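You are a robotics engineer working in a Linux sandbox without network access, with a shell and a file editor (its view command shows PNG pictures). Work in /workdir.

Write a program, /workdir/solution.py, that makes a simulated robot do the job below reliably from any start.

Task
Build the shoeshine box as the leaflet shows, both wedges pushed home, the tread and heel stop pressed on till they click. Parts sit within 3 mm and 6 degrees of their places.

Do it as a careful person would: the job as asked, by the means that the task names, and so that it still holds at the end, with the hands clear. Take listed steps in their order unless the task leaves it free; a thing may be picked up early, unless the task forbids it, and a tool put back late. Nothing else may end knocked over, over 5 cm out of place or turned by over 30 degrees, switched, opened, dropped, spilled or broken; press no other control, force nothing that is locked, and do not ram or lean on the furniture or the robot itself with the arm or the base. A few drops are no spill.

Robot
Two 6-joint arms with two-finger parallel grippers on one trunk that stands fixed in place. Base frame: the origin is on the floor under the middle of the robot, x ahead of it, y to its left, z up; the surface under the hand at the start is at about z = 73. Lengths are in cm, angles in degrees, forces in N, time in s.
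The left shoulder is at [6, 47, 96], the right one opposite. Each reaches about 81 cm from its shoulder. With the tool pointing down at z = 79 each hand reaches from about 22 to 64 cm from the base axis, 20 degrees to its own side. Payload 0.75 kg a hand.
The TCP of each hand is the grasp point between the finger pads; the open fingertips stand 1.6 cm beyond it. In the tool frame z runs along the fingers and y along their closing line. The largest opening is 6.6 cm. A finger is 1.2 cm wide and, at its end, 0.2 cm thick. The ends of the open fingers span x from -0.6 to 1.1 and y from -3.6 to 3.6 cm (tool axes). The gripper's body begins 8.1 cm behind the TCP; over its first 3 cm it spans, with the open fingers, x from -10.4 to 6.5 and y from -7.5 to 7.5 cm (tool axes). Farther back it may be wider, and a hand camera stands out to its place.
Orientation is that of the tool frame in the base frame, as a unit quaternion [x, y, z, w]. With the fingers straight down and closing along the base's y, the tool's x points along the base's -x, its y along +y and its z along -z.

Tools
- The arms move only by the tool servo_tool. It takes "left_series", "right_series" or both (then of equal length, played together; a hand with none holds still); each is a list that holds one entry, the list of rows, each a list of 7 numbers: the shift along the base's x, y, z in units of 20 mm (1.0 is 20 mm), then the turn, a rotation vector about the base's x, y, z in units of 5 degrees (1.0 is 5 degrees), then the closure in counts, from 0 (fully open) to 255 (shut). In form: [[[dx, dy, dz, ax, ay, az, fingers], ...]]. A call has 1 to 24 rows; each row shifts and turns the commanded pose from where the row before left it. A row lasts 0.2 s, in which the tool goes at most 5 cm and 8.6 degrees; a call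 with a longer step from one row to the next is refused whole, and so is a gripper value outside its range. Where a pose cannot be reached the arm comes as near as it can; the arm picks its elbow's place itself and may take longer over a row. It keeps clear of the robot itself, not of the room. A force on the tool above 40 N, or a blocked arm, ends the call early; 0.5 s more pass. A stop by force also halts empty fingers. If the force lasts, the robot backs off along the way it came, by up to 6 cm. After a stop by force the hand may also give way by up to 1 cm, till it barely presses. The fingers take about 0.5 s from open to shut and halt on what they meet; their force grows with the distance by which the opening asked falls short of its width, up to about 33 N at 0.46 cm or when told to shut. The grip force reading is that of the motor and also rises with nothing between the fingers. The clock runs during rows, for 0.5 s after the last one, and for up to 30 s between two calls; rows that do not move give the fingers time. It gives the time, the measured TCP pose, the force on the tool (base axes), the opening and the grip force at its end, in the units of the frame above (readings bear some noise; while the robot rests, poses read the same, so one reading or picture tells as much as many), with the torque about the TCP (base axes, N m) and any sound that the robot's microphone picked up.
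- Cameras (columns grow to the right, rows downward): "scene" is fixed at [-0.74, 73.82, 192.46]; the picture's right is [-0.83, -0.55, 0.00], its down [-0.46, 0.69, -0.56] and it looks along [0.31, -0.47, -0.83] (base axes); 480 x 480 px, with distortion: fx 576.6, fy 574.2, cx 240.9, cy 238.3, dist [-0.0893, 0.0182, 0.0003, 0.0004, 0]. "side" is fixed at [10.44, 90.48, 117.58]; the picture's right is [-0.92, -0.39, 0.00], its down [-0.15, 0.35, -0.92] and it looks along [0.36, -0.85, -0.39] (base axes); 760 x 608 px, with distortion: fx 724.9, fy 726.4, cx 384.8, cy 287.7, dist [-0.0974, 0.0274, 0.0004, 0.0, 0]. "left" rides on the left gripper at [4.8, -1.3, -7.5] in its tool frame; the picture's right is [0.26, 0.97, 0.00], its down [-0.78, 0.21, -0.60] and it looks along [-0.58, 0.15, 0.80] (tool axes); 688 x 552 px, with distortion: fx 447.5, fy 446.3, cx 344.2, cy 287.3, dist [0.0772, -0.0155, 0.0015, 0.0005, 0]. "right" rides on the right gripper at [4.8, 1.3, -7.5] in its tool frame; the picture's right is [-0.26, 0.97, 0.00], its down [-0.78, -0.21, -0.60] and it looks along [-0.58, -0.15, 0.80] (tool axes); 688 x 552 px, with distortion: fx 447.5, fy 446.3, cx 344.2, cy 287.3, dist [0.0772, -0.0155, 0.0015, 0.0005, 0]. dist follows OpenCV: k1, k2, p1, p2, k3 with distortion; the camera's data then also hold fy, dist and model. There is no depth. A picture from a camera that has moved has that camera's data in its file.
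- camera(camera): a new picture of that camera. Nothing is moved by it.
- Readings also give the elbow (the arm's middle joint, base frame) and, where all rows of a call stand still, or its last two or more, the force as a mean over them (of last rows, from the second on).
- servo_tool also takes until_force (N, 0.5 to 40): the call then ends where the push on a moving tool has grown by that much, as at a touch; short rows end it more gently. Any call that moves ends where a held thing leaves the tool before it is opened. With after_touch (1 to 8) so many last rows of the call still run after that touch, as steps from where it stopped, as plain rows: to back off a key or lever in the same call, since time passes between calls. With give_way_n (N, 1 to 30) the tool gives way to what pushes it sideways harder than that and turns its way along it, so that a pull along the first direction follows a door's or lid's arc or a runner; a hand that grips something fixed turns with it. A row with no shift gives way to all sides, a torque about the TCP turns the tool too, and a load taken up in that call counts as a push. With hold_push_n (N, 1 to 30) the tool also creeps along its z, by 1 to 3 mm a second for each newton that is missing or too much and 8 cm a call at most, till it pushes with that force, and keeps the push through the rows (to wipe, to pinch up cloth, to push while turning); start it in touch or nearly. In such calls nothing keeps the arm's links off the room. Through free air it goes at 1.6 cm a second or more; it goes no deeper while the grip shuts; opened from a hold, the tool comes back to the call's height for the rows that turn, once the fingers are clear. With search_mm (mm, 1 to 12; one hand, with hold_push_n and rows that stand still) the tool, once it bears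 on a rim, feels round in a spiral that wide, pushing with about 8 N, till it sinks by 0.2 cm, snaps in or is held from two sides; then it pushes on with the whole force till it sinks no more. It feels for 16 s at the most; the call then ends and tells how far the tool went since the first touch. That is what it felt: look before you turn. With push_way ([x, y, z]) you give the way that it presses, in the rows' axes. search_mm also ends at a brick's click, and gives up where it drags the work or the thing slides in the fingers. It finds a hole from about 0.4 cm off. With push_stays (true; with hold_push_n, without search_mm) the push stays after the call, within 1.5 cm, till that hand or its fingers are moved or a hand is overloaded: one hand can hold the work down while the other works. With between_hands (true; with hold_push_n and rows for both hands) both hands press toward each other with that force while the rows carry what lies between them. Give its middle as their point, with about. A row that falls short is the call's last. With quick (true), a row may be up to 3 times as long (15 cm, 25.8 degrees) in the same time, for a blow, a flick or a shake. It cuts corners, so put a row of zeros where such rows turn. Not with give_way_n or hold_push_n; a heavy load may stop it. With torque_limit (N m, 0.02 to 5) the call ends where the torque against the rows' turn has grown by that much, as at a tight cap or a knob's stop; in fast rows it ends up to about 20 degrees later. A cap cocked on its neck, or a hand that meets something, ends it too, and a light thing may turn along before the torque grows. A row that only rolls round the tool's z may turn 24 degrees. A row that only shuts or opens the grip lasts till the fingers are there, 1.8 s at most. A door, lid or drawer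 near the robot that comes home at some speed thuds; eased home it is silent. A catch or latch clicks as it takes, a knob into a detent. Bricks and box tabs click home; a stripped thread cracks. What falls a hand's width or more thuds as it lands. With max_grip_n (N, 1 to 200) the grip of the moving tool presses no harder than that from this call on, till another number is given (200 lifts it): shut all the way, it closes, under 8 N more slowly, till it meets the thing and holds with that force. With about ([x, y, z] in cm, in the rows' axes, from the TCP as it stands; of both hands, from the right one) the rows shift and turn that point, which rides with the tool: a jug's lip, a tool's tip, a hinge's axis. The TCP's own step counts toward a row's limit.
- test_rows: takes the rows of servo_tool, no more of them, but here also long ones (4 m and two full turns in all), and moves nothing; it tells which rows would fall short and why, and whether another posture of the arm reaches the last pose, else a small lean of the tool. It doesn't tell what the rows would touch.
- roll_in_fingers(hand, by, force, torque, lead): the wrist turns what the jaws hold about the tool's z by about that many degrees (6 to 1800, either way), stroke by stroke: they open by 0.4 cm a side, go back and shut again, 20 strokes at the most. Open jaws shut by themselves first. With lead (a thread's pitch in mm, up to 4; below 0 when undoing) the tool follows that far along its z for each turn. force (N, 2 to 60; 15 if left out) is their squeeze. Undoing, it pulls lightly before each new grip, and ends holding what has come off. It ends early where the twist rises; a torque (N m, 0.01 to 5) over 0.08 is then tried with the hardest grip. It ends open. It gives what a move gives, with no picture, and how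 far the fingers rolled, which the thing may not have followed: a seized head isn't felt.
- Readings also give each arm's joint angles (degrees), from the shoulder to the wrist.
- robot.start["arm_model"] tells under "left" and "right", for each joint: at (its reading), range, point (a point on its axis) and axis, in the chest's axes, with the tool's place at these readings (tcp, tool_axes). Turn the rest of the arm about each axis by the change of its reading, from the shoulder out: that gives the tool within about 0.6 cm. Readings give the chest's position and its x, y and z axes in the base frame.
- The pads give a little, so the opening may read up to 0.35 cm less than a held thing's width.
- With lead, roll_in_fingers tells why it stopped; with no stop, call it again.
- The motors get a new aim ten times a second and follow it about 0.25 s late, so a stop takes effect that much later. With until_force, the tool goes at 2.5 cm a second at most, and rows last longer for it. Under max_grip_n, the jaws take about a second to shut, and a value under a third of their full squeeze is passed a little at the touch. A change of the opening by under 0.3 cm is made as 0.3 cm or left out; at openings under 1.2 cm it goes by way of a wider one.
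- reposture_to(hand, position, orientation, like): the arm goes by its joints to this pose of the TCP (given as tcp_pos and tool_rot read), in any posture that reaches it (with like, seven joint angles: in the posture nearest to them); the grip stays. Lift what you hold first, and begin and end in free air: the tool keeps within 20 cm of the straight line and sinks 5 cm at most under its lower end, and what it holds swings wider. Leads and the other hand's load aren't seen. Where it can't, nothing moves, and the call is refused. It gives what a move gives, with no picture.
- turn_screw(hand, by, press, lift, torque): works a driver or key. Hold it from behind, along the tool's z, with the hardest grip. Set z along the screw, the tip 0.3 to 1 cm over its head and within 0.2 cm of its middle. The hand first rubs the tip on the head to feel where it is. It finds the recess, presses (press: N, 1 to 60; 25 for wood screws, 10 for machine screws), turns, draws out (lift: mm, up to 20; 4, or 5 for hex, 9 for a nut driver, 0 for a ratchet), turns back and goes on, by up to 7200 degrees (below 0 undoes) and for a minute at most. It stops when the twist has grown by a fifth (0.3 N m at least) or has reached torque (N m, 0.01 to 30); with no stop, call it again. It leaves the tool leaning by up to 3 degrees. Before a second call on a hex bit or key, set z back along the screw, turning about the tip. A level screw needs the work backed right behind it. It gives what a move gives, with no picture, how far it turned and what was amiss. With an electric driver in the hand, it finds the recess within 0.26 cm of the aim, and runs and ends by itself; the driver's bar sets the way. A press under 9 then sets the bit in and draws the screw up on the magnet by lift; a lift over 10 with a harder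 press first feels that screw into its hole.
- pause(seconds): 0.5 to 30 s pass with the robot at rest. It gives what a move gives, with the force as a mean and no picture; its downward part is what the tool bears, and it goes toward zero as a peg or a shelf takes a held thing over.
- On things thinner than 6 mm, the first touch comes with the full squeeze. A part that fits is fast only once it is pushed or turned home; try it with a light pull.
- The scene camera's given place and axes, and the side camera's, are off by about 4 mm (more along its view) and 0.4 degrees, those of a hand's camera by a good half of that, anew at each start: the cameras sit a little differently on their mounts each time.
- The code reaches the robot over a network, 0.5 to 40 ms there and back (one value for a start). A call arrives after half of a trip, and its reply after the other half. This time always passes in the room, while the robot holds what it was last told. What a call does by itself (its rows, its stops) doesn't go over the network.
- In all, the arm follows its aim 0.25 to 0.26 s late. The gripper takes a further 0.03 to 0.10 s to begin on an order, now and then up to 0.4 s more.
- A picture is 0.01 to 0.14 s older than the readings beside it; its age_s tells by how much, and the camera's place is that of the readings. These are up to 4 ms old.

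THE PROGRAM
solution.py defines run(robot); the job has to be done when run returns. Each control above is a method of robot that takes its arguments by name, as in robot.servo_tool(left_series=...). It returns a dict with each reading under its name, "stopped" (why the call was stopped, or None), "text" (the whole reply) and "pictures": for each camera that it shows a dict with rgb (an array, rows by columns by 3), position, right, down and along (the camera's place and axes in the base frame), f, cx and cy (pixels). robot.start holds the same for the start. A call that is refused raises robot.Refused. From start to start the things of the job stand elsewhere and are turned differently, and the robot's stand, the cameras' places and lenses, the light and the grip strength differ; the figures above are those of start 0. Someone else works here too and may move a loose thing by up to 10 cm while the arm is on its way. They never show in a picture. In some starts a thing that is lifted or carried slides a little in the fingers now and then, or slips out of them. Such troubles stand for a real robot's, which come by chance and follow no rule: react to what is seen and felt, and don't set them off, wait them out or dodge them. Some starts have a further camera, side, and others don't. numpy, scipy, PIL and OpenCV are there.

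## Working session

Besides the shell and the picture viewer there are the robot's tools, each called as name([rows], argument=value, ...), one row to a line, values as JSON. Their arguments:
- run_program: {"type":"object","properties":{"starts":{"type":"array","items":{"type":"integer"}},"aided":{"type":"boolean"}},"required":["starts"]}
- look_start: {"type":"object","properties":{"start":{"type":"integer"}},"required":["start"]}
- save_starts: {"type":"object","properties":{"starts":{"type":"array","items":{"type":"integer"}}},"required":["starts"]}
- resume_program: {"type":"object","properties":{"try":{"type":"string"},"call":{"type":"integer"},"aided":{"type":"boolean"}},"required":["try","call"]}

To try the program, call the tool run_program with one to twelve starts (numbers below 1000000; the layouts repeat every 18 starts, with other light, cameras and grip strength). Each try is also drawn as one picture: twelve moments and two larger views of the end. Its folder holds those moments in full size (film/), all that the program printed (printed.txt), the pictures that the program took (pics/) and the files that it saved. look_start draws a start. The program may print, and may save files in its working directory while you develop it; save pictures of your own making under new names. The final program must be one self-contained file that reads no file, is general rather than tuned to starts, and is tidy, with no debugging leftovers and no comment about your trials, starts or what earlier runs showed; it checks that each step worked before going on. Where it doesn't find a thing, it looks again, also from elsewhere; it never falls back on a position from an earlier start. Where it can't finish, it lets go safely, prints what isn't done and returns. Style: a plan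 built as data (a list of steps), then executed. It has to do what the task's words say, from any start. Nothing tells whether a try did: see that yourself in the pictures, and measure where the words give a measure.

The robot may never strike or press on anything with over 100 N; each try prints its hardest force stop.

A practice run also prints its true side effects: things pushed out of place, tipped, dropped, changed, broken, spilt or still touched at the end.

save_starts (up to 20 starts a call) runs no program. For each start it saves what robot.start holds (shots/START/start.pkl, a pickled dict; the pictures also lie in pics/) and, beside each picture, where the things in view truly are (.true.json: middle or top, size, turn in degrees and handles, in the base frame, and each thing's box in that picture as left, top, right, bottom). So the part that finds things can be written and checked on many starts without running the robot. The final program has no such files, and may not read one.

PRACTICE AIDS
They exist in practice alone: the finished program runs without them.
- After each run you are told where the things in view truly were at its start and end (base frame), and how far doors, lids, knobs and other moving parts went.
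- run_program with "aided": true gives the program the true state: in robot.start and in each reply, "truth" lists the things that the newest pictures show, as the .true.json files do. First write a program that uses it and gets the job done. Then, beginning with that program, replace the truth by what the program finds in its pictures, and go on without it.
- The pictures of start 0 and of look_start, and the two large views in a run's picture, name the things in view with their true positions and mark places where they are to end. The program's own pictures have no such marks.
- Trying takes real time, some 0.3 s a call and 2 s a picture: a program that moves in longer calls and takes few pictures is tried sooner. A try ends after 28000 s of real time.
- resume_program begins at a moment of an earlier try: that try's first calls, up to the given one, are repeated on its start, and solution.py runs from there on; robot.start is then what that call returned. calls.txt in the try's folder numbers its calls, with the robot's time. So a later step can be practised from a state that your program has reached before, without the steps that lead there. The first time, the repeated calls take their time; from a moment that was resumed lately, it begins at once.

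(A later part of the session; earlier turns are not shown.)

```bash
cd /workdir; cat > /tmp/ls.py <<'E'
import json,pickle,glob
for s in range(18):
    d=pickle.load(open(f'shots/{s}/start.pkl','rb'))
    t=json.load(open(f'shots/{s}/pics/000_scene.true.json'))
    print('==',s,list(d['pictures']),d['left_tcp_pos'],d['right_tcp_pos'],d['chest position'],d['pictures']['scene']['position'],d['pictures']['side']['position'] if 'side' in d['pictures'] else None, d['arm_model']['left']['point'][1])
    for th in t['things']:
        print('   ',th['name'].ljust(16),th['centre'],th['size'],th['yaw'],th['tilt'],th['foot_top_z'], {k:v for k,v in th.items() if k not in('name','centre','size','yaw','tilt','foot_top_z','box')} or '')
E
python3 /tmp/ls.py | cut -c1-200
```

```text
== 0 ['scene', 'right', 'left', 'side'] [33.16, 25.48, 104.25] [28.67, -2.5, 94.24] [-0.01, 0.01, 95.99] [ -0.74  73.82 192.46] [ 10.44  90.48 117.58] [6.0, 47.0, 0.0]
    box floor        [47.6, 10.3, 73.8] [28.0, 16.0, 1.7] -81.0 0 [73.0, 74.7] 
    red side board   [27.9, 36.3, 77.3] [28.0, 0.9, 7.0] -90.0 0 [73.8, 80.8] 
    red side board   [33.3, 36.3, 77.3] [28.0, 0.9, 7.0] -90.0 0 [73.8, 80.8] 
    divider          [38.7, 36.3, 77.3] [16.0, 0.9, 7.0] -90.0 0 [73.8, 80.8] 
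    divider          [44.1, 36.3, 77.3] [16.0, 0.9, 7.0] -90.0 0 [73.8, 80.8] 
    end board        [49.5, 36.3, 83.2] [16.0, 1.2, 18.9] -90.0 0 [73.8, 92.7] 
    end board        [54.9, 36.3, 83.2] [16.0, 1.2, 18.9] -90.0 0 [73.8, 92.7] 
    bridge board     [25.3, 3.6, 73.7] [33.0, 5.5, 1.4] -92.0 0 [73.0, 74.4] 
    red wedge        [32.8, -8.6, 73.8] [5.6, 1.0, 1.6] -67.0 0 [73.0, 74.6] 
    pillar           [41.4, -9.1, 75.8] [3.0, 3.0, 5.6] 8.0 0 [73.0, 78.6] 
    red wedge        [30.7, -36.2, 73.8] [5.6, 1.0, 1.6] -79.0 0 [73.0, 74.6] 
    pillar           [52.0, -8.1, 75.8] [3.0, 3.0, 5.6] 74.0 0 [73.0, 78.6] 
    footrest         [24.2, -24.6, 73.6] [18.4, 5.8, 1.2] -88.0 0 [73.0, 74.2] 
    brass heel stop  [43.9, -15.4, 74.1] [1.4, 4.0, 2.2] 90.0 180 [73.0, 75.2] 
    rubber tread     [27.9, 8.4, 74.5] [6.2, 4.4, 1.6] 157.0 20 [72.5, 76.5] 
    board stand      [41.4, 36.3, 74.6] [16.0, 31.0, 3.2] -90.0 0 [73.0, 76.2] 
== 1 ['scene', 'right', 'left', 'side'] [36.76, 19.68, 96.52] [33.76, -10.18, 102.44] [0.0, 0.02, 95.99] [ 75.52  75.57 145.33] [ 25.52 -89.54 122.17] [6.0, 47.0, 0.0]
    box floor        [51.1, 4.5, 73.8] [28.0, 16.0, 1.7] -100.0 0 [73.0, 74.7] 
    red side board   [31.0, 32.7, 77.3] [28.0, 0.9, 7.0] -82.0 0 [73.8, 80.8] 
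    red side board   [36.4, 33.4, 77.3] [28.0, 0.9, 7.0] -82.0 0 [73.8, 80.8] 
    divider          [41.7, 34.2, 77.3] [16.0, 0.9, 7.0] -82.0 0 [73.8, 80.8] 
    divider          [47.1, 34.9, 77.3] [16.0, 0.9, 7.0] -82.0 0 [73.8, 80.8] 
    end board        [52.4, 35.7, 83.2] [16.0, 1.2, 18.9] -82.0 0 [73.8, 92.7] 
    end board        [57.8, 36.4, 83.2] [16.0, 1.2, 18.9] -82.0 0 [73.8, 92.7] 
    bridge board     [35.2, 0.0, 73.7] [33.0, 5.5, 1.4] -92.0 0 [73.0, 74.4] 
    red wedge        [28.0, -8.3, 73.8] [5.6, 1.0, 1.6] 57.0 0 [73.0, 74.6] 
    pillar           [66.3, -24.8, 75.8] [3.0, 3.0, 5.6] -70.0 0 [73.0, 78.6] 
    red wedge        [41.6, -16.5, 73.8] [5.6, 1.0, 1.6] -74.0 0 [73.0, 74.6] 
    pillar           [57.7, -15.9, 75.8] [3.0, 3.0, 5.6] 142.0 0 [73.0, 78.6] 
    footrest         [30.2, -35.6, 73.6] [18.4, 5.8, 1.2] 78.0 0 [73.0, 74.2] 
    brass heel stop  [58.6, -29.4, 75.1] [1.4, 4.0, 2.2] -109.0 90 [74.4, 75.8] 
    rubber tread     [40.3, -27.5, 74.0] [6.2, 4.4, 1.6] 42.0 22 [72.2, 75.7] 
    board stand      [44.4, 34.6, 74.6] [16.0, 31.0, 3.2] -82.0 0 [73.0, 76.2] 
== 2 ['scene', 'right', 'left', 'side'] [33.68, 10.57, 102.19] [40.42, -24.64, 100.15] [-0.01, -0.0, 95.99] [ -21.91 -111.74  211.06] [ 23.5  -96.02 117.48] [6.0, 47.0, 0.0]
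    box floor        [51.0, 2.7, 73.8] [28.0, 16.0, 1.7] -5.0 0 [73.0, 74.7] 
    red side board   [30.3, 28.4, 77.3] [28.0, 0.9, 7.0] -90.0 0 [73.8, 80.8] 
    red side board   [35.7, 28.4, 77.3] [28.0, 0.9, 7.0] -90.0 0 [73.8, 80.8] 
    divider          [41.1, 28.4, 77.3] [16.0, 0.9, 7.0] -90.0 0 [73.8, 80.8] 
    divider          [46.5, 28.3, 77.3] [16.0, 0.9, 7.0] -90.0 0 [73.8, 80.8] 
    end board        [51.9, 28.3, 83.2] [16.0, 1.2, 18.9] -90.0 0 [73.8, 92.7] 
    end board        [57.3, 28.3, 83.2] [16.0, 1.2, 18.9] -90.0 0 [73.8, 92.7] 
    bridge board     [29.7, -4.8, 73.7] [33.0, 5.5, 1.4] -98.0 0 [73.0, 74.4] 
    red wedge        [44.1, -12.3, 73.8] [5.6, 1.0, 1.6] -101.0 0 [73.0, 74.6] 
    pillar           [33.5, -39.7, 75.8] [3.0, 3.0, 5.6] -6.0 0 [73.0, 78.6] 
    red wedge        [44.2, -26.9, 73.8] [5.6, 1.0, 1.6] 144.0 0 [73.0, 74.6] 
    pillar           [53.2, -26.1, 75.8] [3.0, 3.0, 5.6] 100.0 0 [73.0, 78.6] 
    footrest         [27.0, -41.8, 73.6] [18.4, 5.8, 1.2] -90.0 0 [73.0, 74.2] 
    brass heel stop  [27.8, -20.4, 75.1] [1.4, 4.0, 2.2] -96.0 90 [74.4, 75.8] 
    rubber tread     [22.8, -38.6, 73.9] [6.2, 4.4, 1.6] -112.0 22 [72.2, 75.7] 
    fittings board   [46.5, -41.0, 74.2] [20.0, 17.0, 2.4] -90.0 0 [73.0, 75.4] 
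== 3 ['scene', 'right', 'left', 'side'] [27.69, 8.09, 104.83] [25.94, -12.75, 107.17] [0.04, -0.01, 95.99] [  6.52 -83.35 147.75] [ -40.79 -151.09  149.18] [6.0, 47.0, 0.0]
    box floor        [56.7, -2.0, 73.8] [28.0, 16.0, 1.7] -91.0 0 [73.0, 74.7] 
    red side board   [42.9, 28.6, 77.3] [28.0, 0.9, 7.0] -100.0 0 [73.8, 80.8] 
    red side board   [48.2, 27.7, 77.3] [28.0, 0.9, 7.0] -100.0 0 [73.8, 80.8] 
    divider          [53.6, 26.7, 77.3] [16.0, 0.9, 7.0] -100.0 0 [73.8, 80.8] 
    divider          [58.9, 25.8, 77.3] [16.0, 0.9, 7.0] -100.0 0 [73.8, 80.8] 
    end board        [64.2, 24.8, 83.2] [16.0, 1.2, 18.9] -100.0 0 [73.8, 92.7] 
    end board        [69.5, 23.9, 83.2] [16.0, 1.2, 18.9] -100.0 0 [73.8, 92.7] 
    bridge board     [34.8, -6.7, 73.7] [33.0, 5.5, 1.4] -91.0 0 [73.0, 74.4] 
    red wedge        [51.2, -23.2, 73.8] [5.6, 1.0, 1.6] 119.0 0 [73.0, 74.6] 
    pillar           [44.3, -29.1, 75.8] [3.0, 3.0, 5.6] 22.0 0 [73.0, 78.6] 
    red wedge        [43.9, -36.9, 73.8] [5.6, 1.0, 1.6] -42.0 0 [73.0, 74.6] 
    pillar           [33.4, -32.4, 75.8] [3.0, 3.0, 5.6] -18.0 0 [73.0, 78.6] 
    footrest         [36.0, -52.3, 73.6] [18.4, 5.8, 1.2] -89.0 0 [73.0, 74.2] 
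    brass heel stop  [39.3, -35.9, 73.7] [1.4, 4.0, 2.2] 2.0 90 [73.0, 74.4] 
    rubber tread     [53.4, -14.9, 75.5] [6.2, 4.4, 1.6] -7.0 0 [74.7, 76.3] 
== 4 ['scene', 'right', 'left', 'side'] [37.22, 27.22, 104.33] [34.3, -7.98, 98.12] [0.01, -0.0, 96.0] [   2.34 -118.81  204.52] [ 31.95 -83.54 129.59] [6.0, 47.0, 0.0]
    box floor        [49.9, 4.1, 73.8] [28.0, 16.0, 1.7] -84.0 0 [73.0, 74.7] 
    red side board   [25.6, 39.5, 77.3] [28.0, 0.9, 7.0] -86.0 0 [73.8, 80.8] 
    red side board   [31.0, 39.9, 77.3] [28.0, 0.9, 7.0] -86.0 0 [73.8, 80.8] 
    divider          [36.4, 40.2, 77.3] [16.0, 0.9, 7.0] -86.0 0 [73.8, 80.8] 
    divider          [41.8, 40.5, 77.3] [16.0, 0.9, 7.0] -86.0 0 [73.8, 80.8] 
    end board        [47.2, 40.9, 83.2] [16.0, 1.2, 18.9] -86.0 0 [73.8, 92.7] 
    end board        [52.6, 41.2, 83.2] [16.0, 1.2, 18.9] -86.0 0 [73.8, 92.7] 
    bridge board     [26.4, 4.1, 73.7] [33.0, 5.5, 1.4] -89.0 0 [73.0, 74.4] 
    red wedge        [35.1, 8.6, 73.8] [5.6, 1.0, 1.6] 42.0 0 [73.0, 74.6] 
    pillar           [56.6, -14.6, 75.8] [3.0, 3.0, 5.6] -64.0 0 [73.0, 78.6] 
    red wedge        [44.9, -41.2, 73.8] [5.6, 1.0, 1.6] 54.0 0 [73.0, 74.6] 
    pillar           [33.2, -38.6, 75.8] [3.0, 3.0, 5.6] -66.0 0 [73.0, 78.6] 
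    footrest         [24.7, -26.3, 73.6] [18.4, 5.8, 1.2] -93.0 0 [73.0, 74.2] 
    brass heel stop  [44.4, -15.7, 75.1] [1.4, 4.0, 2.2] 73.0 90 [74.4, 75.8] 
    rubber tread     [44.7, -1.0, 75.5] [6.2, 4.4, 1.6] -154.0 0 [74.7, 76.3] 
    fittings board   [42.0, -23.9, 74.2] [20.0, 17.0, 2.4] -84.0 0 [73.0, 75.4] 
== 5 ['scene', 'right', 'left', 'side'] [30.91, 17.13, 105.37] [26.99, -10.22, 106.34] [-0.02, -0.01, 95.99] [ 15.81 -49.47 165.71] [ 43.75 -88.7  118.44] [6.0, 47.0, 0.0]
    box floor        [49.7, 2.8, 73.8] [28.0, 16.0, 1.7] -110.0 0 [73.0, 74.7] 
    red side board   [42.1, 39.2, 77.3] [28.0, 0.9, 7.0] -108.0 0 [73.8, 80.8] 
    red side board   [47.3, 37.5, 77.3] [28.0, 0.9, 7.0] -108.0 0 [73.8, 80.8] 
    divider          [52.4, 35.9, 77.3] [16.0, 0.9, 7.0] -108.0 0 [73.8, 80.8] 
    divider          [57.5, 34.2, 77.3] [16.0, 0.9, 7.0] -108.0 0 [73.8, 80.8] 
    end board        [62.7, 32.6, 83.2] [16.0, 1.2, 18.9] -108.0 0 [73.8, 92.7] 
    end board        [67.8, 30.9, 83.2] [16.0, 1.2, 18.9] -108.0 0 [73.8, 92.7] 
    bridge board     [31.5, 0.5, 73.7] [33.0, 5.5, 1.4] -93.0 0 [73.0, 74.4] 
    red wedge        [38.9, -30.3, 73.8] [5.6, 1.0, 1.6] 114.0 0 [73.0, 74.6] 
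    pillar           [63.5, -35.6, 75.8] [3.0, 3.0, 5.6] -98.0 0 [73.0, 78.6] 
    red wedge        [38.4, -39.7, 73.8] [5.6, 1.0, 1.6] -61.0 0 [73.0, 74.6] 
    pillar           [63.6, -26.8, 75.8] [3.0, 3.0, 5.6] 156.0 0 [73.0, 78.6] 
    footrest         [30.9, -30.8, 73.6] [18.4, 5.8, 1.2] -85.0 0 [73.0, 74.2] 
    brass heel stop  [34.4, -21.2, 74.1] [1.4, 4.0, 2.2] 65.0 180 [73.0, 75.2] 
    rubber tread     [58.3, -6.7, 73.8] [6.2, 4.4, 1.6] -68.0 0 [73.0, 74.6] 
    board stand      [55.0, 35.1, 74.6] [16.0, 31.0, 3.2] -108.0 0 [73.0, 76.2] 
== 6 ['scene', 'right', 'left', 'side'] [38.13, 16.85, 98.44] [31.56, -15.83, 104.26] [-0.01, -0.0, 96.01] [ -3.63  72.28 194.77] [  8.96  84.47 129.19] [6.0, 47.0, 0.0]
    box floor        [50.2, 0.6, 73.8] [28.0, 16.0, 1.7] 96.0 0 [73.0, 74.7] 
    red side board   [34.4, 33.3, 77.3] [28.0, 0.9, 7.0] -97.0 0 [73.8, 80.8] 
    red side board   [39.7, 32.7, 77.3] [28.0, 0.9, 7.0] -97.0 0 [73.8, 80.8] 
    divider          [45.1, 32.1, 77.3] [16.0, 0.9, 7.0] -97.0 0 [73.8, 80.8] 
    divider          [50.5, 31.5, 77.3] [16.0, 0.9, 7.0] -97.0 0 [73.8, 80.8] 
    end board        [55.8, 30.9, 83.2] [16.0, 1.2, 18.9] -97.0 0 [73.8, 92.7] 
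    end board        [61.2, 30.3, 83.2] [16.0, 1.2, 18.9] -97.0 0 [73.8, 92.7] 
    bridge board     [29.1, 1.0, 73.7] [33.0, 5.5, 1.4] -79.0 0 [73.0, 74.4] 
    red wedge        [21.3, -35.8, 73.8] [5.6, 1.0, 1.6] 93.0 0 [73.0, 74.6] 
    pillar           [32.4, -20.7, 75.8] [3.0, 3.0, 5.6] -110.0 0 [73.0, 78.6] 
    red wedge        [37.9, -17.7, 73.8] [5.6, 1.0, 1.6] -96.0 0 [73.0, 74.6] 
    pillar           [56.0, -30.7, 75.8] [3.0, 3.0, 5.6] -164.0 0 [73.0, 78.6] 
    footrest         [27.1, -36.5, 73.6] [18.4, 5.8, 1.2] -88.0 0 [73.0, 74.2] 
    brass heel stop  [46.7, -50.0, 73.7] [1.4, 4.0, 2.2] -59.0 90 [73.0, 74.4] 
    rubber tread     [51.3, -18.6, 73.8] [6.2, 4.4, 1.6] -93.0 0 [73.0, 74.6] 
    board stand      [47.8, 31.8, 74.6] [16.0, 31.0, 3.2] -97.0 0 [73.0, 76.2] 
== 7 ['scene', 'right', 'left', 'side'] [38.11, 16.8, 98.68] [36.36, -20.35, 96.83] [-0.0, 0.0, 95.98] [-47.51  89.55 210.19] [  20.51 -125.19  130.66] [6.0, 47.0, 0.0]
    box floor        [46.3, -1.5, 73.8] [28.0, 16.0, 1.7] -101.0 0 [73.0, 74.7] 
    red side board   [27.4, 33.6, 77.3] [28.0, 0.9, 7.0] -107.0 0 [73.8, 80.8] 
    red side board   [32.5, 32.0, 77.3] [28.0, 0.9, 7.0] -107.0 0 [73.8, 80.8] 
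    divider          [37.7, 30.4, 77.3] [16.0, 0.9, 7.0] -107.0 0 [73.8, 80.8] 
    divider          [42.9, 28.8, 77.3] [16.0, 0.9, 7.0] -107.0 0 [73.8, 80.8] 
    end board        [48.0, 27.3, 83.2] [16.0, 1.2, 18.9] -107.0 0 [73.8, 92.7] 
    end board        [53.2, 25.7, 83.2] [16.0, 1.2, 18.9] -107.0 0 [73.8, 92.7] 
    bridge board     [27.7, -4.0, 73.7] [33.0, 5.5, 1.4] -87.0 0 [73.0, 74.4] 
    red wedge        [31.8, -46.7, 73.8] [5.6, 1.0, 1.6] 135.0 0 [73.0, 74.6] 
    pillar           [31.2, -25.0, 75.8] [3.0, 3.0, 5.6] 79.0 0 [73.0, 78.6] 
    red wedge        [29.8, -37.5, 73.8] [5.6, 1.0, 1.6] -108.0 0 [73.0, 74.6] 
    pillar           [54.8, -22.3, 75.8] [3.0, 3.0, 5.6] -68.0 0 [73.0, 78.6] 
    footrest         [23.7, -34.9, 73.6] [18.4, 5.8, 1.2] 89.0 0 [73.0, 74.2] 
    brass heel stop  [43.5, -13.0, 75.4] [1.4, 4.0, 2.2] -151.0 90 [74.7, 76.1] 
    rubber tread     [37.3, 1.4, 74.6] [6.2, 4.4, 1.6] 36.0 29 [72.1, 77.2] 
    board stand      [40.3, 29.6, 74.6] [16.0, 31.0, 3.2] -107.0 0 [73.0, 76.2] 
== 8 ['scene', 'right', 'left', 'side'] [32.0, 15.09, 106.25] [31.97, -14.94, 102.64] [0.0, -0.01, 96.0] [ 20.31 -55.52 170.46] [ 35.88 -95.5  125.47] [6.0, 47.0, 0.0]
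    box floor        [58.4, 6.8, 73.8] [28.0, 16.0, 1.7] 169.0 0 [73.0, 74.7] 
    red side board   [33.6, 27.2, 77.3] [28.0, 0.9, 7.0] -90.0 0 [73.8, 80.8] 
    red side board   [39.0, 27.2, 77.3] [28.0, 0.9, 7.0] -90.0 0 [73.8, 80.8] 
    divider          [44.4, 27.2, 77.3] [16.0, 0.9, 7.0] -90.0 0 [73.8, 80.8] 
    divider          [49.8, 27.2, 77.3] [16.0, 0.9, 7.0] -90.0 0 [73.8, 80.8] 
    end board        [55.2, 27.2, 83.2] [16.0, 1.2, 18.9] -90.0 0 [73.8, 92.7] 
    end board        [60.6, 27.2, 83.2] [16.0, 1.2, 18.9] -90.0 0 [73.8, 92.7] 
    bridge board     [35.1, -9.1, 73.7] [33.0, 5.5, 1.4] -82.0 0 [73.0, 74.4] 
    red wedge        [50.6, -21.2, 73.8] [5.6, 1.0, 1.6] 55.0 0 [73.0, 74.6] 
    pillar           [50.9, -27.4, 75.8] [3.0, 3.0, 5.6] -95.0 0 [73.0, 78.6] 
    red wedge        [44.9, -27.7, 73.8] [5.6, 1.0, 1.6] -18.0 0 [73.0, 74.6] 
    pillar           [57.4, -44.6, 76.1] [3.0, 3.0, 5.6] -93.0 0 [73.3, 78.9] 
    footrest         [32.9, -40.8, 73.6] [18.4, 5.8, 1.2] -67.0 0 [73.0, 74.2] 
    brass heel stop  [43.8, -47.6, 75.1] [1.4, 4.0, 2.2] -159.0 90 [74.4, 75.8] 
    rubber tread     [30.7, -39.9, 75.0] [6.2, 4.4, 1.6] -70.0 0 [74.2, 75.8] 
    board stand      [47.1, 27.2, 74.6] [16.0, 31.0, 3.2] -90.0 0 [73.0, 76.2] 
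== 9 ['scene', 'right', 'left', 'side'] [35.23, 22.42, 103.07] [27.92, -6.93, 94.44] [-0.01, -0.0, 95.99] [ 26.19 -54.32 163.12] [ 22.15 -84.79 109.38] [6.0, 47.0, 0.0]
    box floor        [48.0, 9.0, 73.8] [28.0, 16.0, 1.7] -103.0 0 [73.0, 74.7] 
    red side board   [30.5, 39.6, 77.3] [28.0, 0.9, 7.0] -86.0 0 [73.8, 80.8] 
    red side board   [35.9, 40.0, 77.3] [28.0, 0.9, 7.0] -86.0 0 [73.8, 80.8] 
    divider          [41.3, 40.3, 77.3] [16.0, 0.9, 7.0] -86.0 0 [73.8, 80.8] 
    divider          [46.7, 40.7, 77.3] [16.0, 0.9, 7.0] -86.0 0 [73.8, 80.8] 
    end board        [52.1, 41.0, 83.2] [16.0, 1.2, 18.9] -86.0 0 [73.8, 92.7] 
    end board        [57.4, 41.4, 83.2] [16.0, 1.2, 18.9] -86.0 0 [73.8, 92.7] 
    bridge board     [25.3, 6.0, 73.7] [33.0, 5.5, 1.4] -88.0 0 [73.0, 74.4] 
    red wedge        [34.6, -26.1, 73.8] [5.6, 1.0, 1.6] -106.0 0 [73.0, 74.6] 
    pillar           [35.4, -13.4, 75.8] [3.0, 3.0, 5.6] 41.0 0 [73.0, 78.6] 
    red wedge        [34.8, -35.0, 73.8] [5.6, 1.0, 1.6] 60.0 0 [73.0, 74.6] 
    pillar           [57.4, -10.0, 75.8] [3.0, 3.0, 5.6] 42.0 0 [73.0, 78.6] 
    footrest         [27.5, -29.0, 73.6] [18.4, 5.8, 1.2] -90.0 0 [73.0, 74.2] 
    brass heel stop  [54.7, -23.3, 75.1] [1.4, 4.0, 2.2] 149.0 90 [74.4, 75.8] 
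    rubber tread     [34.4, -5.1, 73.8] [6.2, 4.4, 1.6] -1.0 0 [73.0, 74.6] 
    board stand      [44.0, 40.5, 74.6] [16.0, 31.0, 3.2] -86.0 0 [73.0, 76.2] 
== 10 ['scene', 'right', 'left', 'side'] [43.74, 25.29, 99.23] [32.01, -14.87, 100.94] [-0.01, 0.0, 96.0] [ -0.49  68.02 194.62] [  7.05 -82.18 107.95] [6.0, 47.0, 0.0]
    box floor        [49.5, 2.0, 73.8] [28.0, 16.0, 1.7] -90.0 0 [73.0, 74.7] 
    red side board   [36.1, 33.0, 77.3] [28.0, 0.9, 7.0] -105.0 0 [73.8, 80.8] 
    red side board   [41.3, 31.6, 77.3] [28.0, 0.9, 7.0] -105.0 0 [73.8, 80.8] 
    divider          [46.5, 30.2, 77.3] [16.0, 0.9, 7.0] -105.0 0 [73.8, 80.8] 
    divider          [51.7, 28.8, 77.3] [16.0, 0.9, 7.0] -105.0 0 [73.8, 80.8] 
    end board        [56.9, 27.5, 83.2] [16.0, 1.2, 18.9] -105.0 0 [73.8, 92.7] 
    end board        [62.2, 26.1, 83.2] [16.0, 1.2, 18.9] -105.0 0 [73.8, 92.7] 
    bridge board     [30.5, -2.2, 73.7] [33.0, 5.5, 1.4] -85.0 0 [73.0, 74.4] 
    red wedge        [39.2, -18.7, 73.8] [5.6, 1.0, 1.6] 96.0 0 [73.0, 74.6] 
    pillar           [61.8, -11.6, 75.8] [3.0, 3.0, 5.6] 95.0 0 [73.0, 78.6] 
    red wedge        [54.7, -17.4, 73.8] [5.6, 1.0, 1.6] 165.0 0 [73.0, 74.6] 
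    pillar           [58.1, -32.6, 76.1] [3.0, 3.0, 5.6] -85.0 0 [73.3, 78.9] 
    footrest         [29.8, -30.5, 73.6] [18.4, 5.8, 1.2] -95.0 0 [73.0, 74.2] 
    brass heel stop  [40.2, -23.0, 74.1] [1.4, 4.0, 2.2] -72.0 180 [73.0, 75.2] 
    rubber tread     [30.6, -18.7, 74.8] [6.2, 4.4, 1.6] 136.0 11 [73.4, 76.2] 
    board stand      [49.1, 29.5, 74.6] [16.0, 31.0, 3.2] -105.0 0 [73.0, 76.2] 
== 11 ['scene', 'right', 'left', 'side'] [35.91, 21.31, 104.98] [38.03, -16.96, 96.74] [-0.02, 0.0, 96.01] [ 77.48  54.35 162.87] [   9.85 -123.36  131.2 ] [6.0, 47.0, 0.0]
    box floor        [54.5, 4.1, 73.8] [28.0, 16.0, 1.7] 7.0 0 [73.0, 74.7] 
    red side board   [34.6, 28.8, 77.3] [28.0, 0.9, 7.0] -77.0 0 [73.8, 80.8] 
    red side board   [39.8, 30.0, 77.3] [28.0, 0.9, 7.0] -77.0 0 [73.8, 80.8] 
    divider          [45.1, 31.2, 77.3] [16.0, 0.9, 7.0] -77.0 0 [73.8, 80.8] 
    divider          [50.4, 32.4, 77.3] [16.0, 0.9, 7.0] -77.0 0 [73.8, 80.8] 
    end board        [55.6, 33.6, 83.2] [16.0, 1.2, 18.9] -77.0 0 [73.8, 92.7] 
    end board        [60.9, 34.8, 83.2] [16.0, 1.2, 18.9] -77.0 0 [73.8, 92.7] 
    bridge board     [25.9, -3.6, 73.7] [33.0, 5.5, 1.4] -84.0 0 [73.0, 74.4] 
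    red wedge        [58.9, -15.1, 73.8] [5.6, 1.0, 1.6] 50.0 0 [73.0, 74.6] 
    pillar           [41.2, -15.5, 75.8] [3.0, 3.0, 5.6] -104.0 0 [73.0, 78.6] 
    red wedge        [35.2, -28.8, 73.8] [5.6, 1.0, 1.6] -84.0 0 [73.0, 74.6] 
    pillar           [34.5, -9.3, 75.8] [3.0, 3.0, 5.6] -83.0 0 [73.0, 78.6] 
    footrest         [26.1, -37.8, 73.6] [18.4, 5.8, 1.2] -91.0 0 [73.0, 74.2] 
    brass heel stop  [24.3, -23.0, 73.7] [1.4, 4.0, 2.2] 177.0 90 [73.0, 74.4] 
    rubber tread     [33.9, -18.7, 73.8] [6.2, 4.4, 1.6] 15.0 0 [73.0, 74.6] 
    fittings board   [46.5, -36.0, 74.2] [20.0, 17.0, 2.4] -90.0 0 [73.0, 75.4] 
== 12 ['scene', 'right', 'left', 'side'] [38.63, 15.6, 96.9] [35.5, -21.91, 105.63] [-0.01, 0.0, 96.0] [ -4.77 -79.16 194.13] [  20.63 -100.1   120.02] [6.0, 47.0, 0.0]
    box floor        [51.0, -3.9, 73.8] [28.0, 16.0, 1.7] 85.0 0 [73.0, 74.7] 
    red side board   [33.1, 27.1, 77.3] [28.0, 0.9, 7.0] -92.0 0 [73.8, 80.8] 
    red side board   [38.5, 26.9, 77.3] [28.0, 0.9, 7.0] -92.0 0 [73.8, 80.8] 
    divider          [43.9, 26.7, 77.3] [16.0, 0.9, 7.0] -92.0 0 [73.8, 80.8] 
    divider          [49.3, 26.5, 77.3] [16.0, 0.9, 7.0] -92.0 0 [73.8, 80.8] 
    end board        [54.7, 26.3, 83.2] [16.0, 1.2, 18.9] -92.0 0 [73.8, 92.7] 
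    end board        [60.1, 26.0, 83.2] [16.0, 1.2, 18.9] -92.0 0 [73.8, 92.7] 
    bridge board     [30.9, -5.8, 73.7] [33.0, 5.5, 1.4] -82.0 0 [73.0, 74.4] 
    red wedge        [39.5, -23.8, 73.8] [5.6, 1.0, 1.6] -113.0 0 [73.0, 74.6] 
    pillar           [48.0, -25.9, 75.8] [3.0, 3.0, 5.6] 114.0 0 [73.0, 78.6] 
    red wedge        [50.8, -56.1, 73.8] [5.6, 1.0, 1.6] 123.0 0 [73.0, 74.6] 
    pillar           [33.2, -26.7, 75.8] [3.0, 3.0, 5.6] -10.0 0 [73.0, 78.6] 
    footrest         [28.8, -42.8, 73.6] [18.4, 5.8, 1.2] 65.0 0 [73.0, 74.2] 
    brass heel stop  [42.5, -24.5, 73.7] [1.4, 4.0, 2.2] -67.0 90 [73.0, 74.4] 
    rubber tread     [38.4, -37.3, 74.7] [6.2, 4.4, 1.6] 103.0 36 [72.1, 77.2] 
    board stand      [46.6, 26.6, 74.6] [16.0, 31.0, 3.2] -92.0 0 [73.0, 76.2] 
== 13 ['scene', 'right', 'left', 'side'] [40.23, 23.52, 97.99] [32.86, -12.8, 104.13] [-0.01, -0.0, 96.0] [-11.91 122.72 202.54] [  7.56  87.65 124.27] [6.0, 47.0, 0.0]
    box floor        [60.9, 12.7, 73.8] [28.0, 16.0, 1.7] 87.0 0 [73.0, 74.7] 
    red side board   [35.9, 41.9, 77.3] [28.0, 0.9, 7.0] -95.0 0 [73.8, 80.8] 
    red side board   [41.2, 41.4, 77.3] [28.0, 0.9, 7.0] -95.0 0 [73.8, 80.8] 
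    divider          [46.6, 40.9, 77.3] [16.0, 0.9, 7.0] -95.0 0 [73.8, 80.8] 
    divider          [52.0, 40.4, 77.3] [16.0, 0.9, 7.0] -95.0 0 [73.8, 80.8] 
    end board        [57.4, 39.9, 83.2] [16.0, 1.2, 18.9] -95.0 0 [73.8, 92.7] 
    end board        [62.7, 39.4, 83.2] [16.0, 1.2, 18.9] -95.0 0 [73.8, 92.7] 
    bridge board     [42.8, 4.9, 73.7] [33.0, 5.5, 1.4] -82.0 0 [73.0, 74.4] 
    red wedge        [35.4, -15.1, 73.8] [5.6, 1.0, 1.6] -172.0 0 [73.0, 74.6] 
    pillar           [55.7, -39.3, 75.8] [3.0, 3.0, 5.6] 11.0 0 [73.0, 78.6] 
    red wedge        [49.4, -40.9, 73.8] [5.6, 1.0, 1.6] 105.0 0 [73.0, 74.6] 
    pillar           [51.8, -6.9, 75.8] [3.0, 3.0, 5.6] 115.0 0 [73.0, 78.6] 
    footrest         [39.8, -28.7, 73.6] [18.4, 5.8, 1.2] 115.0 0 [73.0, 74.2] 
    brass heel stop  [41.3, -21.0, 74.1] [1.4, 4.0, 2.2] 18.0 180 [73.0, 75.2] 
    rubber tread     [40.6, 6.3, 74.7] [6.2, 4.4, 1.6] 136.0 21 [72.6, 76.8] 
    board stand      [49.3, 40.7, 74.6] [16.0, 31.0, 3.2] -95.0 0 [73.0, 76.2] 
== 14 ['scene', 'right', 'left', 'side'] [45.7, 34.36, 102.09] [28.77, -1.88, 101.06] [0.01, -0.0, 96.02] [  8.28  87.9  136.55] [ 68.45  93.61 115.65] [6.0, 47.0, 0.0]
    box floor        [47.6, 15.0, 73.8] [28.0, 16.0, 1.7] 180.0 0 [73.0, 74.7] 
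    red side board   [20.8, 40.6, 77.3] [28.0, 0.9, 7.0] -95.0 0 [73.8, 80.8] 
    red side board   [26.2, 40.1, 77.3] [28.0, 0.9, 7.0] -95.0 0 [73.8, 80.8] 
    divider          [31.6, 39.6, 77.3] [16.0, 0.9, 7.0] -95.0 0 [73.8, 80.8] 
    divider          [37.0, 39.1, 77.3] [16.0, 0.9, 7.0] -95.0 0 [73.8, 80.8] 
    end board        [42.4, 38.6, 83.2] [16.0, 1.2, 18.9] -95.0 0 [73.8, 92.7] 
    end board        [47.7, 38.1, 83.2] [16.0, 1.2, 18.9] -95.0 0 [73.8, 92.7] 
    bridge board     [23.6, 3.5, 73.7] [33.0, 5.5, 1.4] -93.0 0 [73.0, 74.4] 
    red wedge        [44.9, -0.8, 73.8] [5.6, 1.0, 1.6] -95.0 0 [73.0, 74.6] 
    pillar           [32.0, -13.7, 75.8] [3.0, 3.0, 5.6] -154.0 0 [73.0, 78.6] 
    red wedge        [29.6, -36.6, 73.8] [5.6, 1.0, 1.6] -151.0 0 [73.0, 74.6] 
    pillar           [29.5, -23.3, 75.8] [3.0, 3.0, 5.6] -95.0 0 [73.0, 78.6] 
    footrest         [20.6, -26.5, 73.6] [18.4, 5.8, 1.2] -97.0 0 [73.0, 74.2] 
    brass heel stop  [49.6, -19.9, 75.1] [1.4, 4.0, 2.2] 85.0 90 [74.4, 75.8] 
    rubber tread     [35.8, -5.5, 73.8] [6.2, 4.4, 1.6] -92.0 0 [73.0, 74.6] 
    board stand      [34.3, 39.4, 74.6] [16.0, 31.0, 3.2] -95.0 0 [73.0, 76.2] 
== 15 ['scene', 'right', 'left', 'side'] [36.74, 28.78, 100.58] [33.95, -9.46, 100.41] [0.0, 0.0, 96.02] [ 46.72 -76.85 141.92] [ -9.27  81.38 122.6 ] [6.0, 47.0, 0.0]
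    box floor        [49.5, 7.0, 73.8] [28.0, 16.0, 1.7] -90.0 0 [73.0, 74.7] 
    red side board   [38.1, 37.1, 77.3] [28.0, 0.9, 7.0] -82.0 0 [73.8, 80.8] 
    red side board   [43.4, 37.8, 77.3] [28.0, 0.9, 7.0] -82.0 0 [73.8, 80.8] 
    divider          [48.8, 38.6, 77.3] [16.0, 0.9, 7.0] -82.0 0 [73.8, 80.8] 
    divider          [54.1, 39.3, 77.3] [16.0, 0.9, 7.0] -82.0 0 [73.8, 80.8] 
    end board        [59.5, 40.0, 83.2] [16.0, 1.2, 18.9] -82.0 0 [73.8, 92.7] 
    end board        [64.8, 40.8, 83.2] [16.0, 1.2, 18.9] -82.0 0 [73.8, 92.7] 
    bridge board     [24.7, -1.0, 73.7] [33.0, 5.5, 1.4] -90.0 0 [73.0, 74.4] 
    red wedge        [36.1, -5.1, 73.8] [5.6, 1.0, 1.6] -88.0 0 [73.0, 74.6] 
    pillar           [49.5, -11.8, 75.8] [3.0, 3.0, 5.6] -154.0 0 [73.0, 78.6] 
    red wedge        [33.5, -38.1, 73.8] [5.6, 1.0, 1.6] 26.0 0 [73.0, 74.6] 
    pillar           [58.4, -34.0, 75.8] [3.0, 3.0, 5.6] 9.0 0 [73.0, 78.6] 
    footrest         [25.1, -28.8, 73.6] [18.4, 5.8, 1.2] -95.0 0 [73.0, 74.2] 
    brass heel stop  [46.7, -31.7, 75.1] [1.4, 4.0, 2.2] 8.0 90 [74.4, 75.8] 
    rubber tread     [43.9, 1.4, 75.5] [6.2, 4.4, 1.6] 75.0 0 [74.7, 76.3] 
    board stand      [51.5, 38.9, 74.6] [16.0, 31.0, 3.2] -82.0 0 [73.0, 76.2] 
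== 16 ['scene', 'right', 'left', 'side'] [31.93, 15.19, 104.99] [33.38, -11.28, 105.21] [0.01, 0.0, 96.0] [ 69.97 -67.41 156.01] [ 10.93 -88.36 118.59] [6.0, 47.0, 0.0]
    box floor        [42.7, -7.0, 73.8] [28.0, 16.0, 1.7] -86.0 0 [73.0, 74.7] 
    red side board   [33.3, 30.4, 77.3] [28.0, 0.9, 7.0] -101.0 0 [73.8, 80.8] 
    red side board   [38.6, 29.4, 77.3] [28.0, 0.9, 7.0] -101.0 0 [73.8, 80.8] 
    divider          [43.9, 28.4, 77.3] [16.0, 0.9, 7.0] -101.0 0 [73.8, 80.8] 
    divider          [49.2, 27.3, 77.3] [16.0, 0.9, 7.0] -101.0 0 [73.8, 80.8] 
    end board        [54.5, 26.3, 83.2] [16.0, 1.2, 18.9] -101.0 0 [73.8, 92.7] 
    end board        [59.8, 25.3, 83.2] [16.0, 1.2, 18.9] -101.0 0 [73.8, 92.7] 
    bridge board     [28.6, -7.9, 73.7] [33.0, 5.5, 1.4] -93.0 0 [73.0, 74.4] 
    red wedge        [22.7, -18.5, 73.8] [5.6, 1.0, 1.6] 96.0 0 [73.0, 74.6] 
    pillar           [57.7, -4.9, 75.8] [3.0, 3.0, 5.6] -9.0 0 [73.0, 78.6] 
    red wedge        [31.9, -45.0, 73.8] [5.6, 1.0, 1.6] 84.0 1 [73.0, 74.6] 
    pillar           [53.5, -40.3, 76.1] [3.0, 3.0, 5.6] -88.0 0 [73.3, 78.9] 
    footrest         [26.3, -36.4, 73.6] [18.4, 5.8, 1.2] -94.0 0 [73.0, 74.2] 
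    brass heel stop  [48.9, -14.7, 75.4] [1.4, 4.0, 2.2] 39.0 90 [74.7, 76.1] 
    rubber tread     [31.8, -41.3, 74.2] [6.2, 4.4, 1.6] -25.0 31 [72.3, 76.2] 
    board stand      [46.5, 27.9, 74.6] [16.0, 31.0, 3.2] -101.0 0 [73.0, 76.2] 
== 17 ['scene', 'right', 'left', 'side'] [39.07, 23.72, 96.67] [34.56, -6.89, 98.97] [-0.01, -0.01, 96.0] [ 68.77  61.44 162.15] [  29.32 -121.24  123.6 ] [6.0, 47.0, 0.0]
    box floor        [45.2, 8.3, 73.8] [28.0, 16.0, 1.7] 102.0 0 [73.0, 74.7] 
    red side board   [24.9, 36.9, 77.3] [28.0, 0.9, 7.0] -94.0 0 [73.8, 80.8] 
    red side board   [30.3, 36.5, 77.3] [28.0, 0.9, 7.0] -94.0 0 [73.8, 80.8] 
    divider          [35.7, 36.2, 77.3] [16.0, 0.9, 7.0] -94.0 0 [73.8, 80.8] 
    divider          [41.1, 35.8, 77.3] [16.0, 0.9, 7.0] -94.0 0 [73.8, 80.8] 
    end board        [46.5, 35.4, 83.2] [16.0, 1.2, 18.9] -94.0 0 [73.8, 92.7] 
    end board        [51.8, 35.1, 83.2] [16.0, 1.2, 18.9] -94.0 0 [73.8, 92.7] 
    bridge board     [26.1, -1.1, 73.7] [33.0, 5.5, 1.4] -88.0 0 [73.0, 74.4] 
    red wedge        [44.5, -10.3, 73.8] [5.6, 1.0, 1.6] -175.0 0 [73.0, 74.6] 
    pillar           [48.0, -15.3, 75.8] [3.0, 3.0, 5.6] -39.0 0 [73.0, 78.6] 
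    red wedge        [33.3, -12.0, 73.8] [5.6, 1.0, 1.6] 76.0 0 [73.0, 74.6] 
    pillar           [53.9, -12.1, 75.8] [3.0, 3.0, 5.6] -167.0 0 [73.0, 78.6] 
    footrest         [27.0, -31.5, 73.6] [18.4, 5.8, 1.2] -90.0 0 [73.0, 74.2] 
    brass heel stop  [32.9, -17.8, 73.7] [1.4, 4.0, 2.2] 74.0 90 [73.0, 74.4] 
    rubber tread     [25.9, -23.7, 74.6] [6.2, 4.4, 1.6] 63.0 14 [72.9, 76.3] 
    board stand      [38.4, 36.0, 74.6] [16.0, 31.0, 3.2] -94.0 0 [73.0, 76.2] 
```

```bash
cd /workdir; python3 -c "
import cv2,numpy as np
ims=[cv2.imread(f'shots/{s}/pics/000_scene.png') for s in range(18)]
print([i.shape for i in ims])
ims=[cv2.resize(i,(480,480)) for i in ims]
cv2.imwrite('/tmp/a.png',np.vstack([np.hstack(ims[0:3]),np.hstack(ims[3:6]),np.hstack(ims[6:9])]))
cv2.imwrite('/tmp/b.png',np.vstack([np.hstack(ims[9:12]),np.hstack(ims[12:15]),np.hstack(ims[15:18])]))
i=cv2.imread('shots/0/pics/000_side.png')
cv2.imwrite('/tmp/c.png',cv2.resize(i[80:420,130:620],None,fx=3,fy=3,interpolation=cv2.INTER_CUBIC))
"
```

```text
[(480, 480, 3), (480, 480, 3), (480, 480, 3), (480, 480, 3), (480, 480, 3), (480, 480, 3), (480, 480, 3), (480, 480, 3), (480, 480, 3), (480, 480, 3), (480, 480, 3), (480, 480, 3), (480, 480, 3), (480, 480, 3), (480, 480, 3), (480, 480, 3), (480, 480, 3), (480, 480, 3)]
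```

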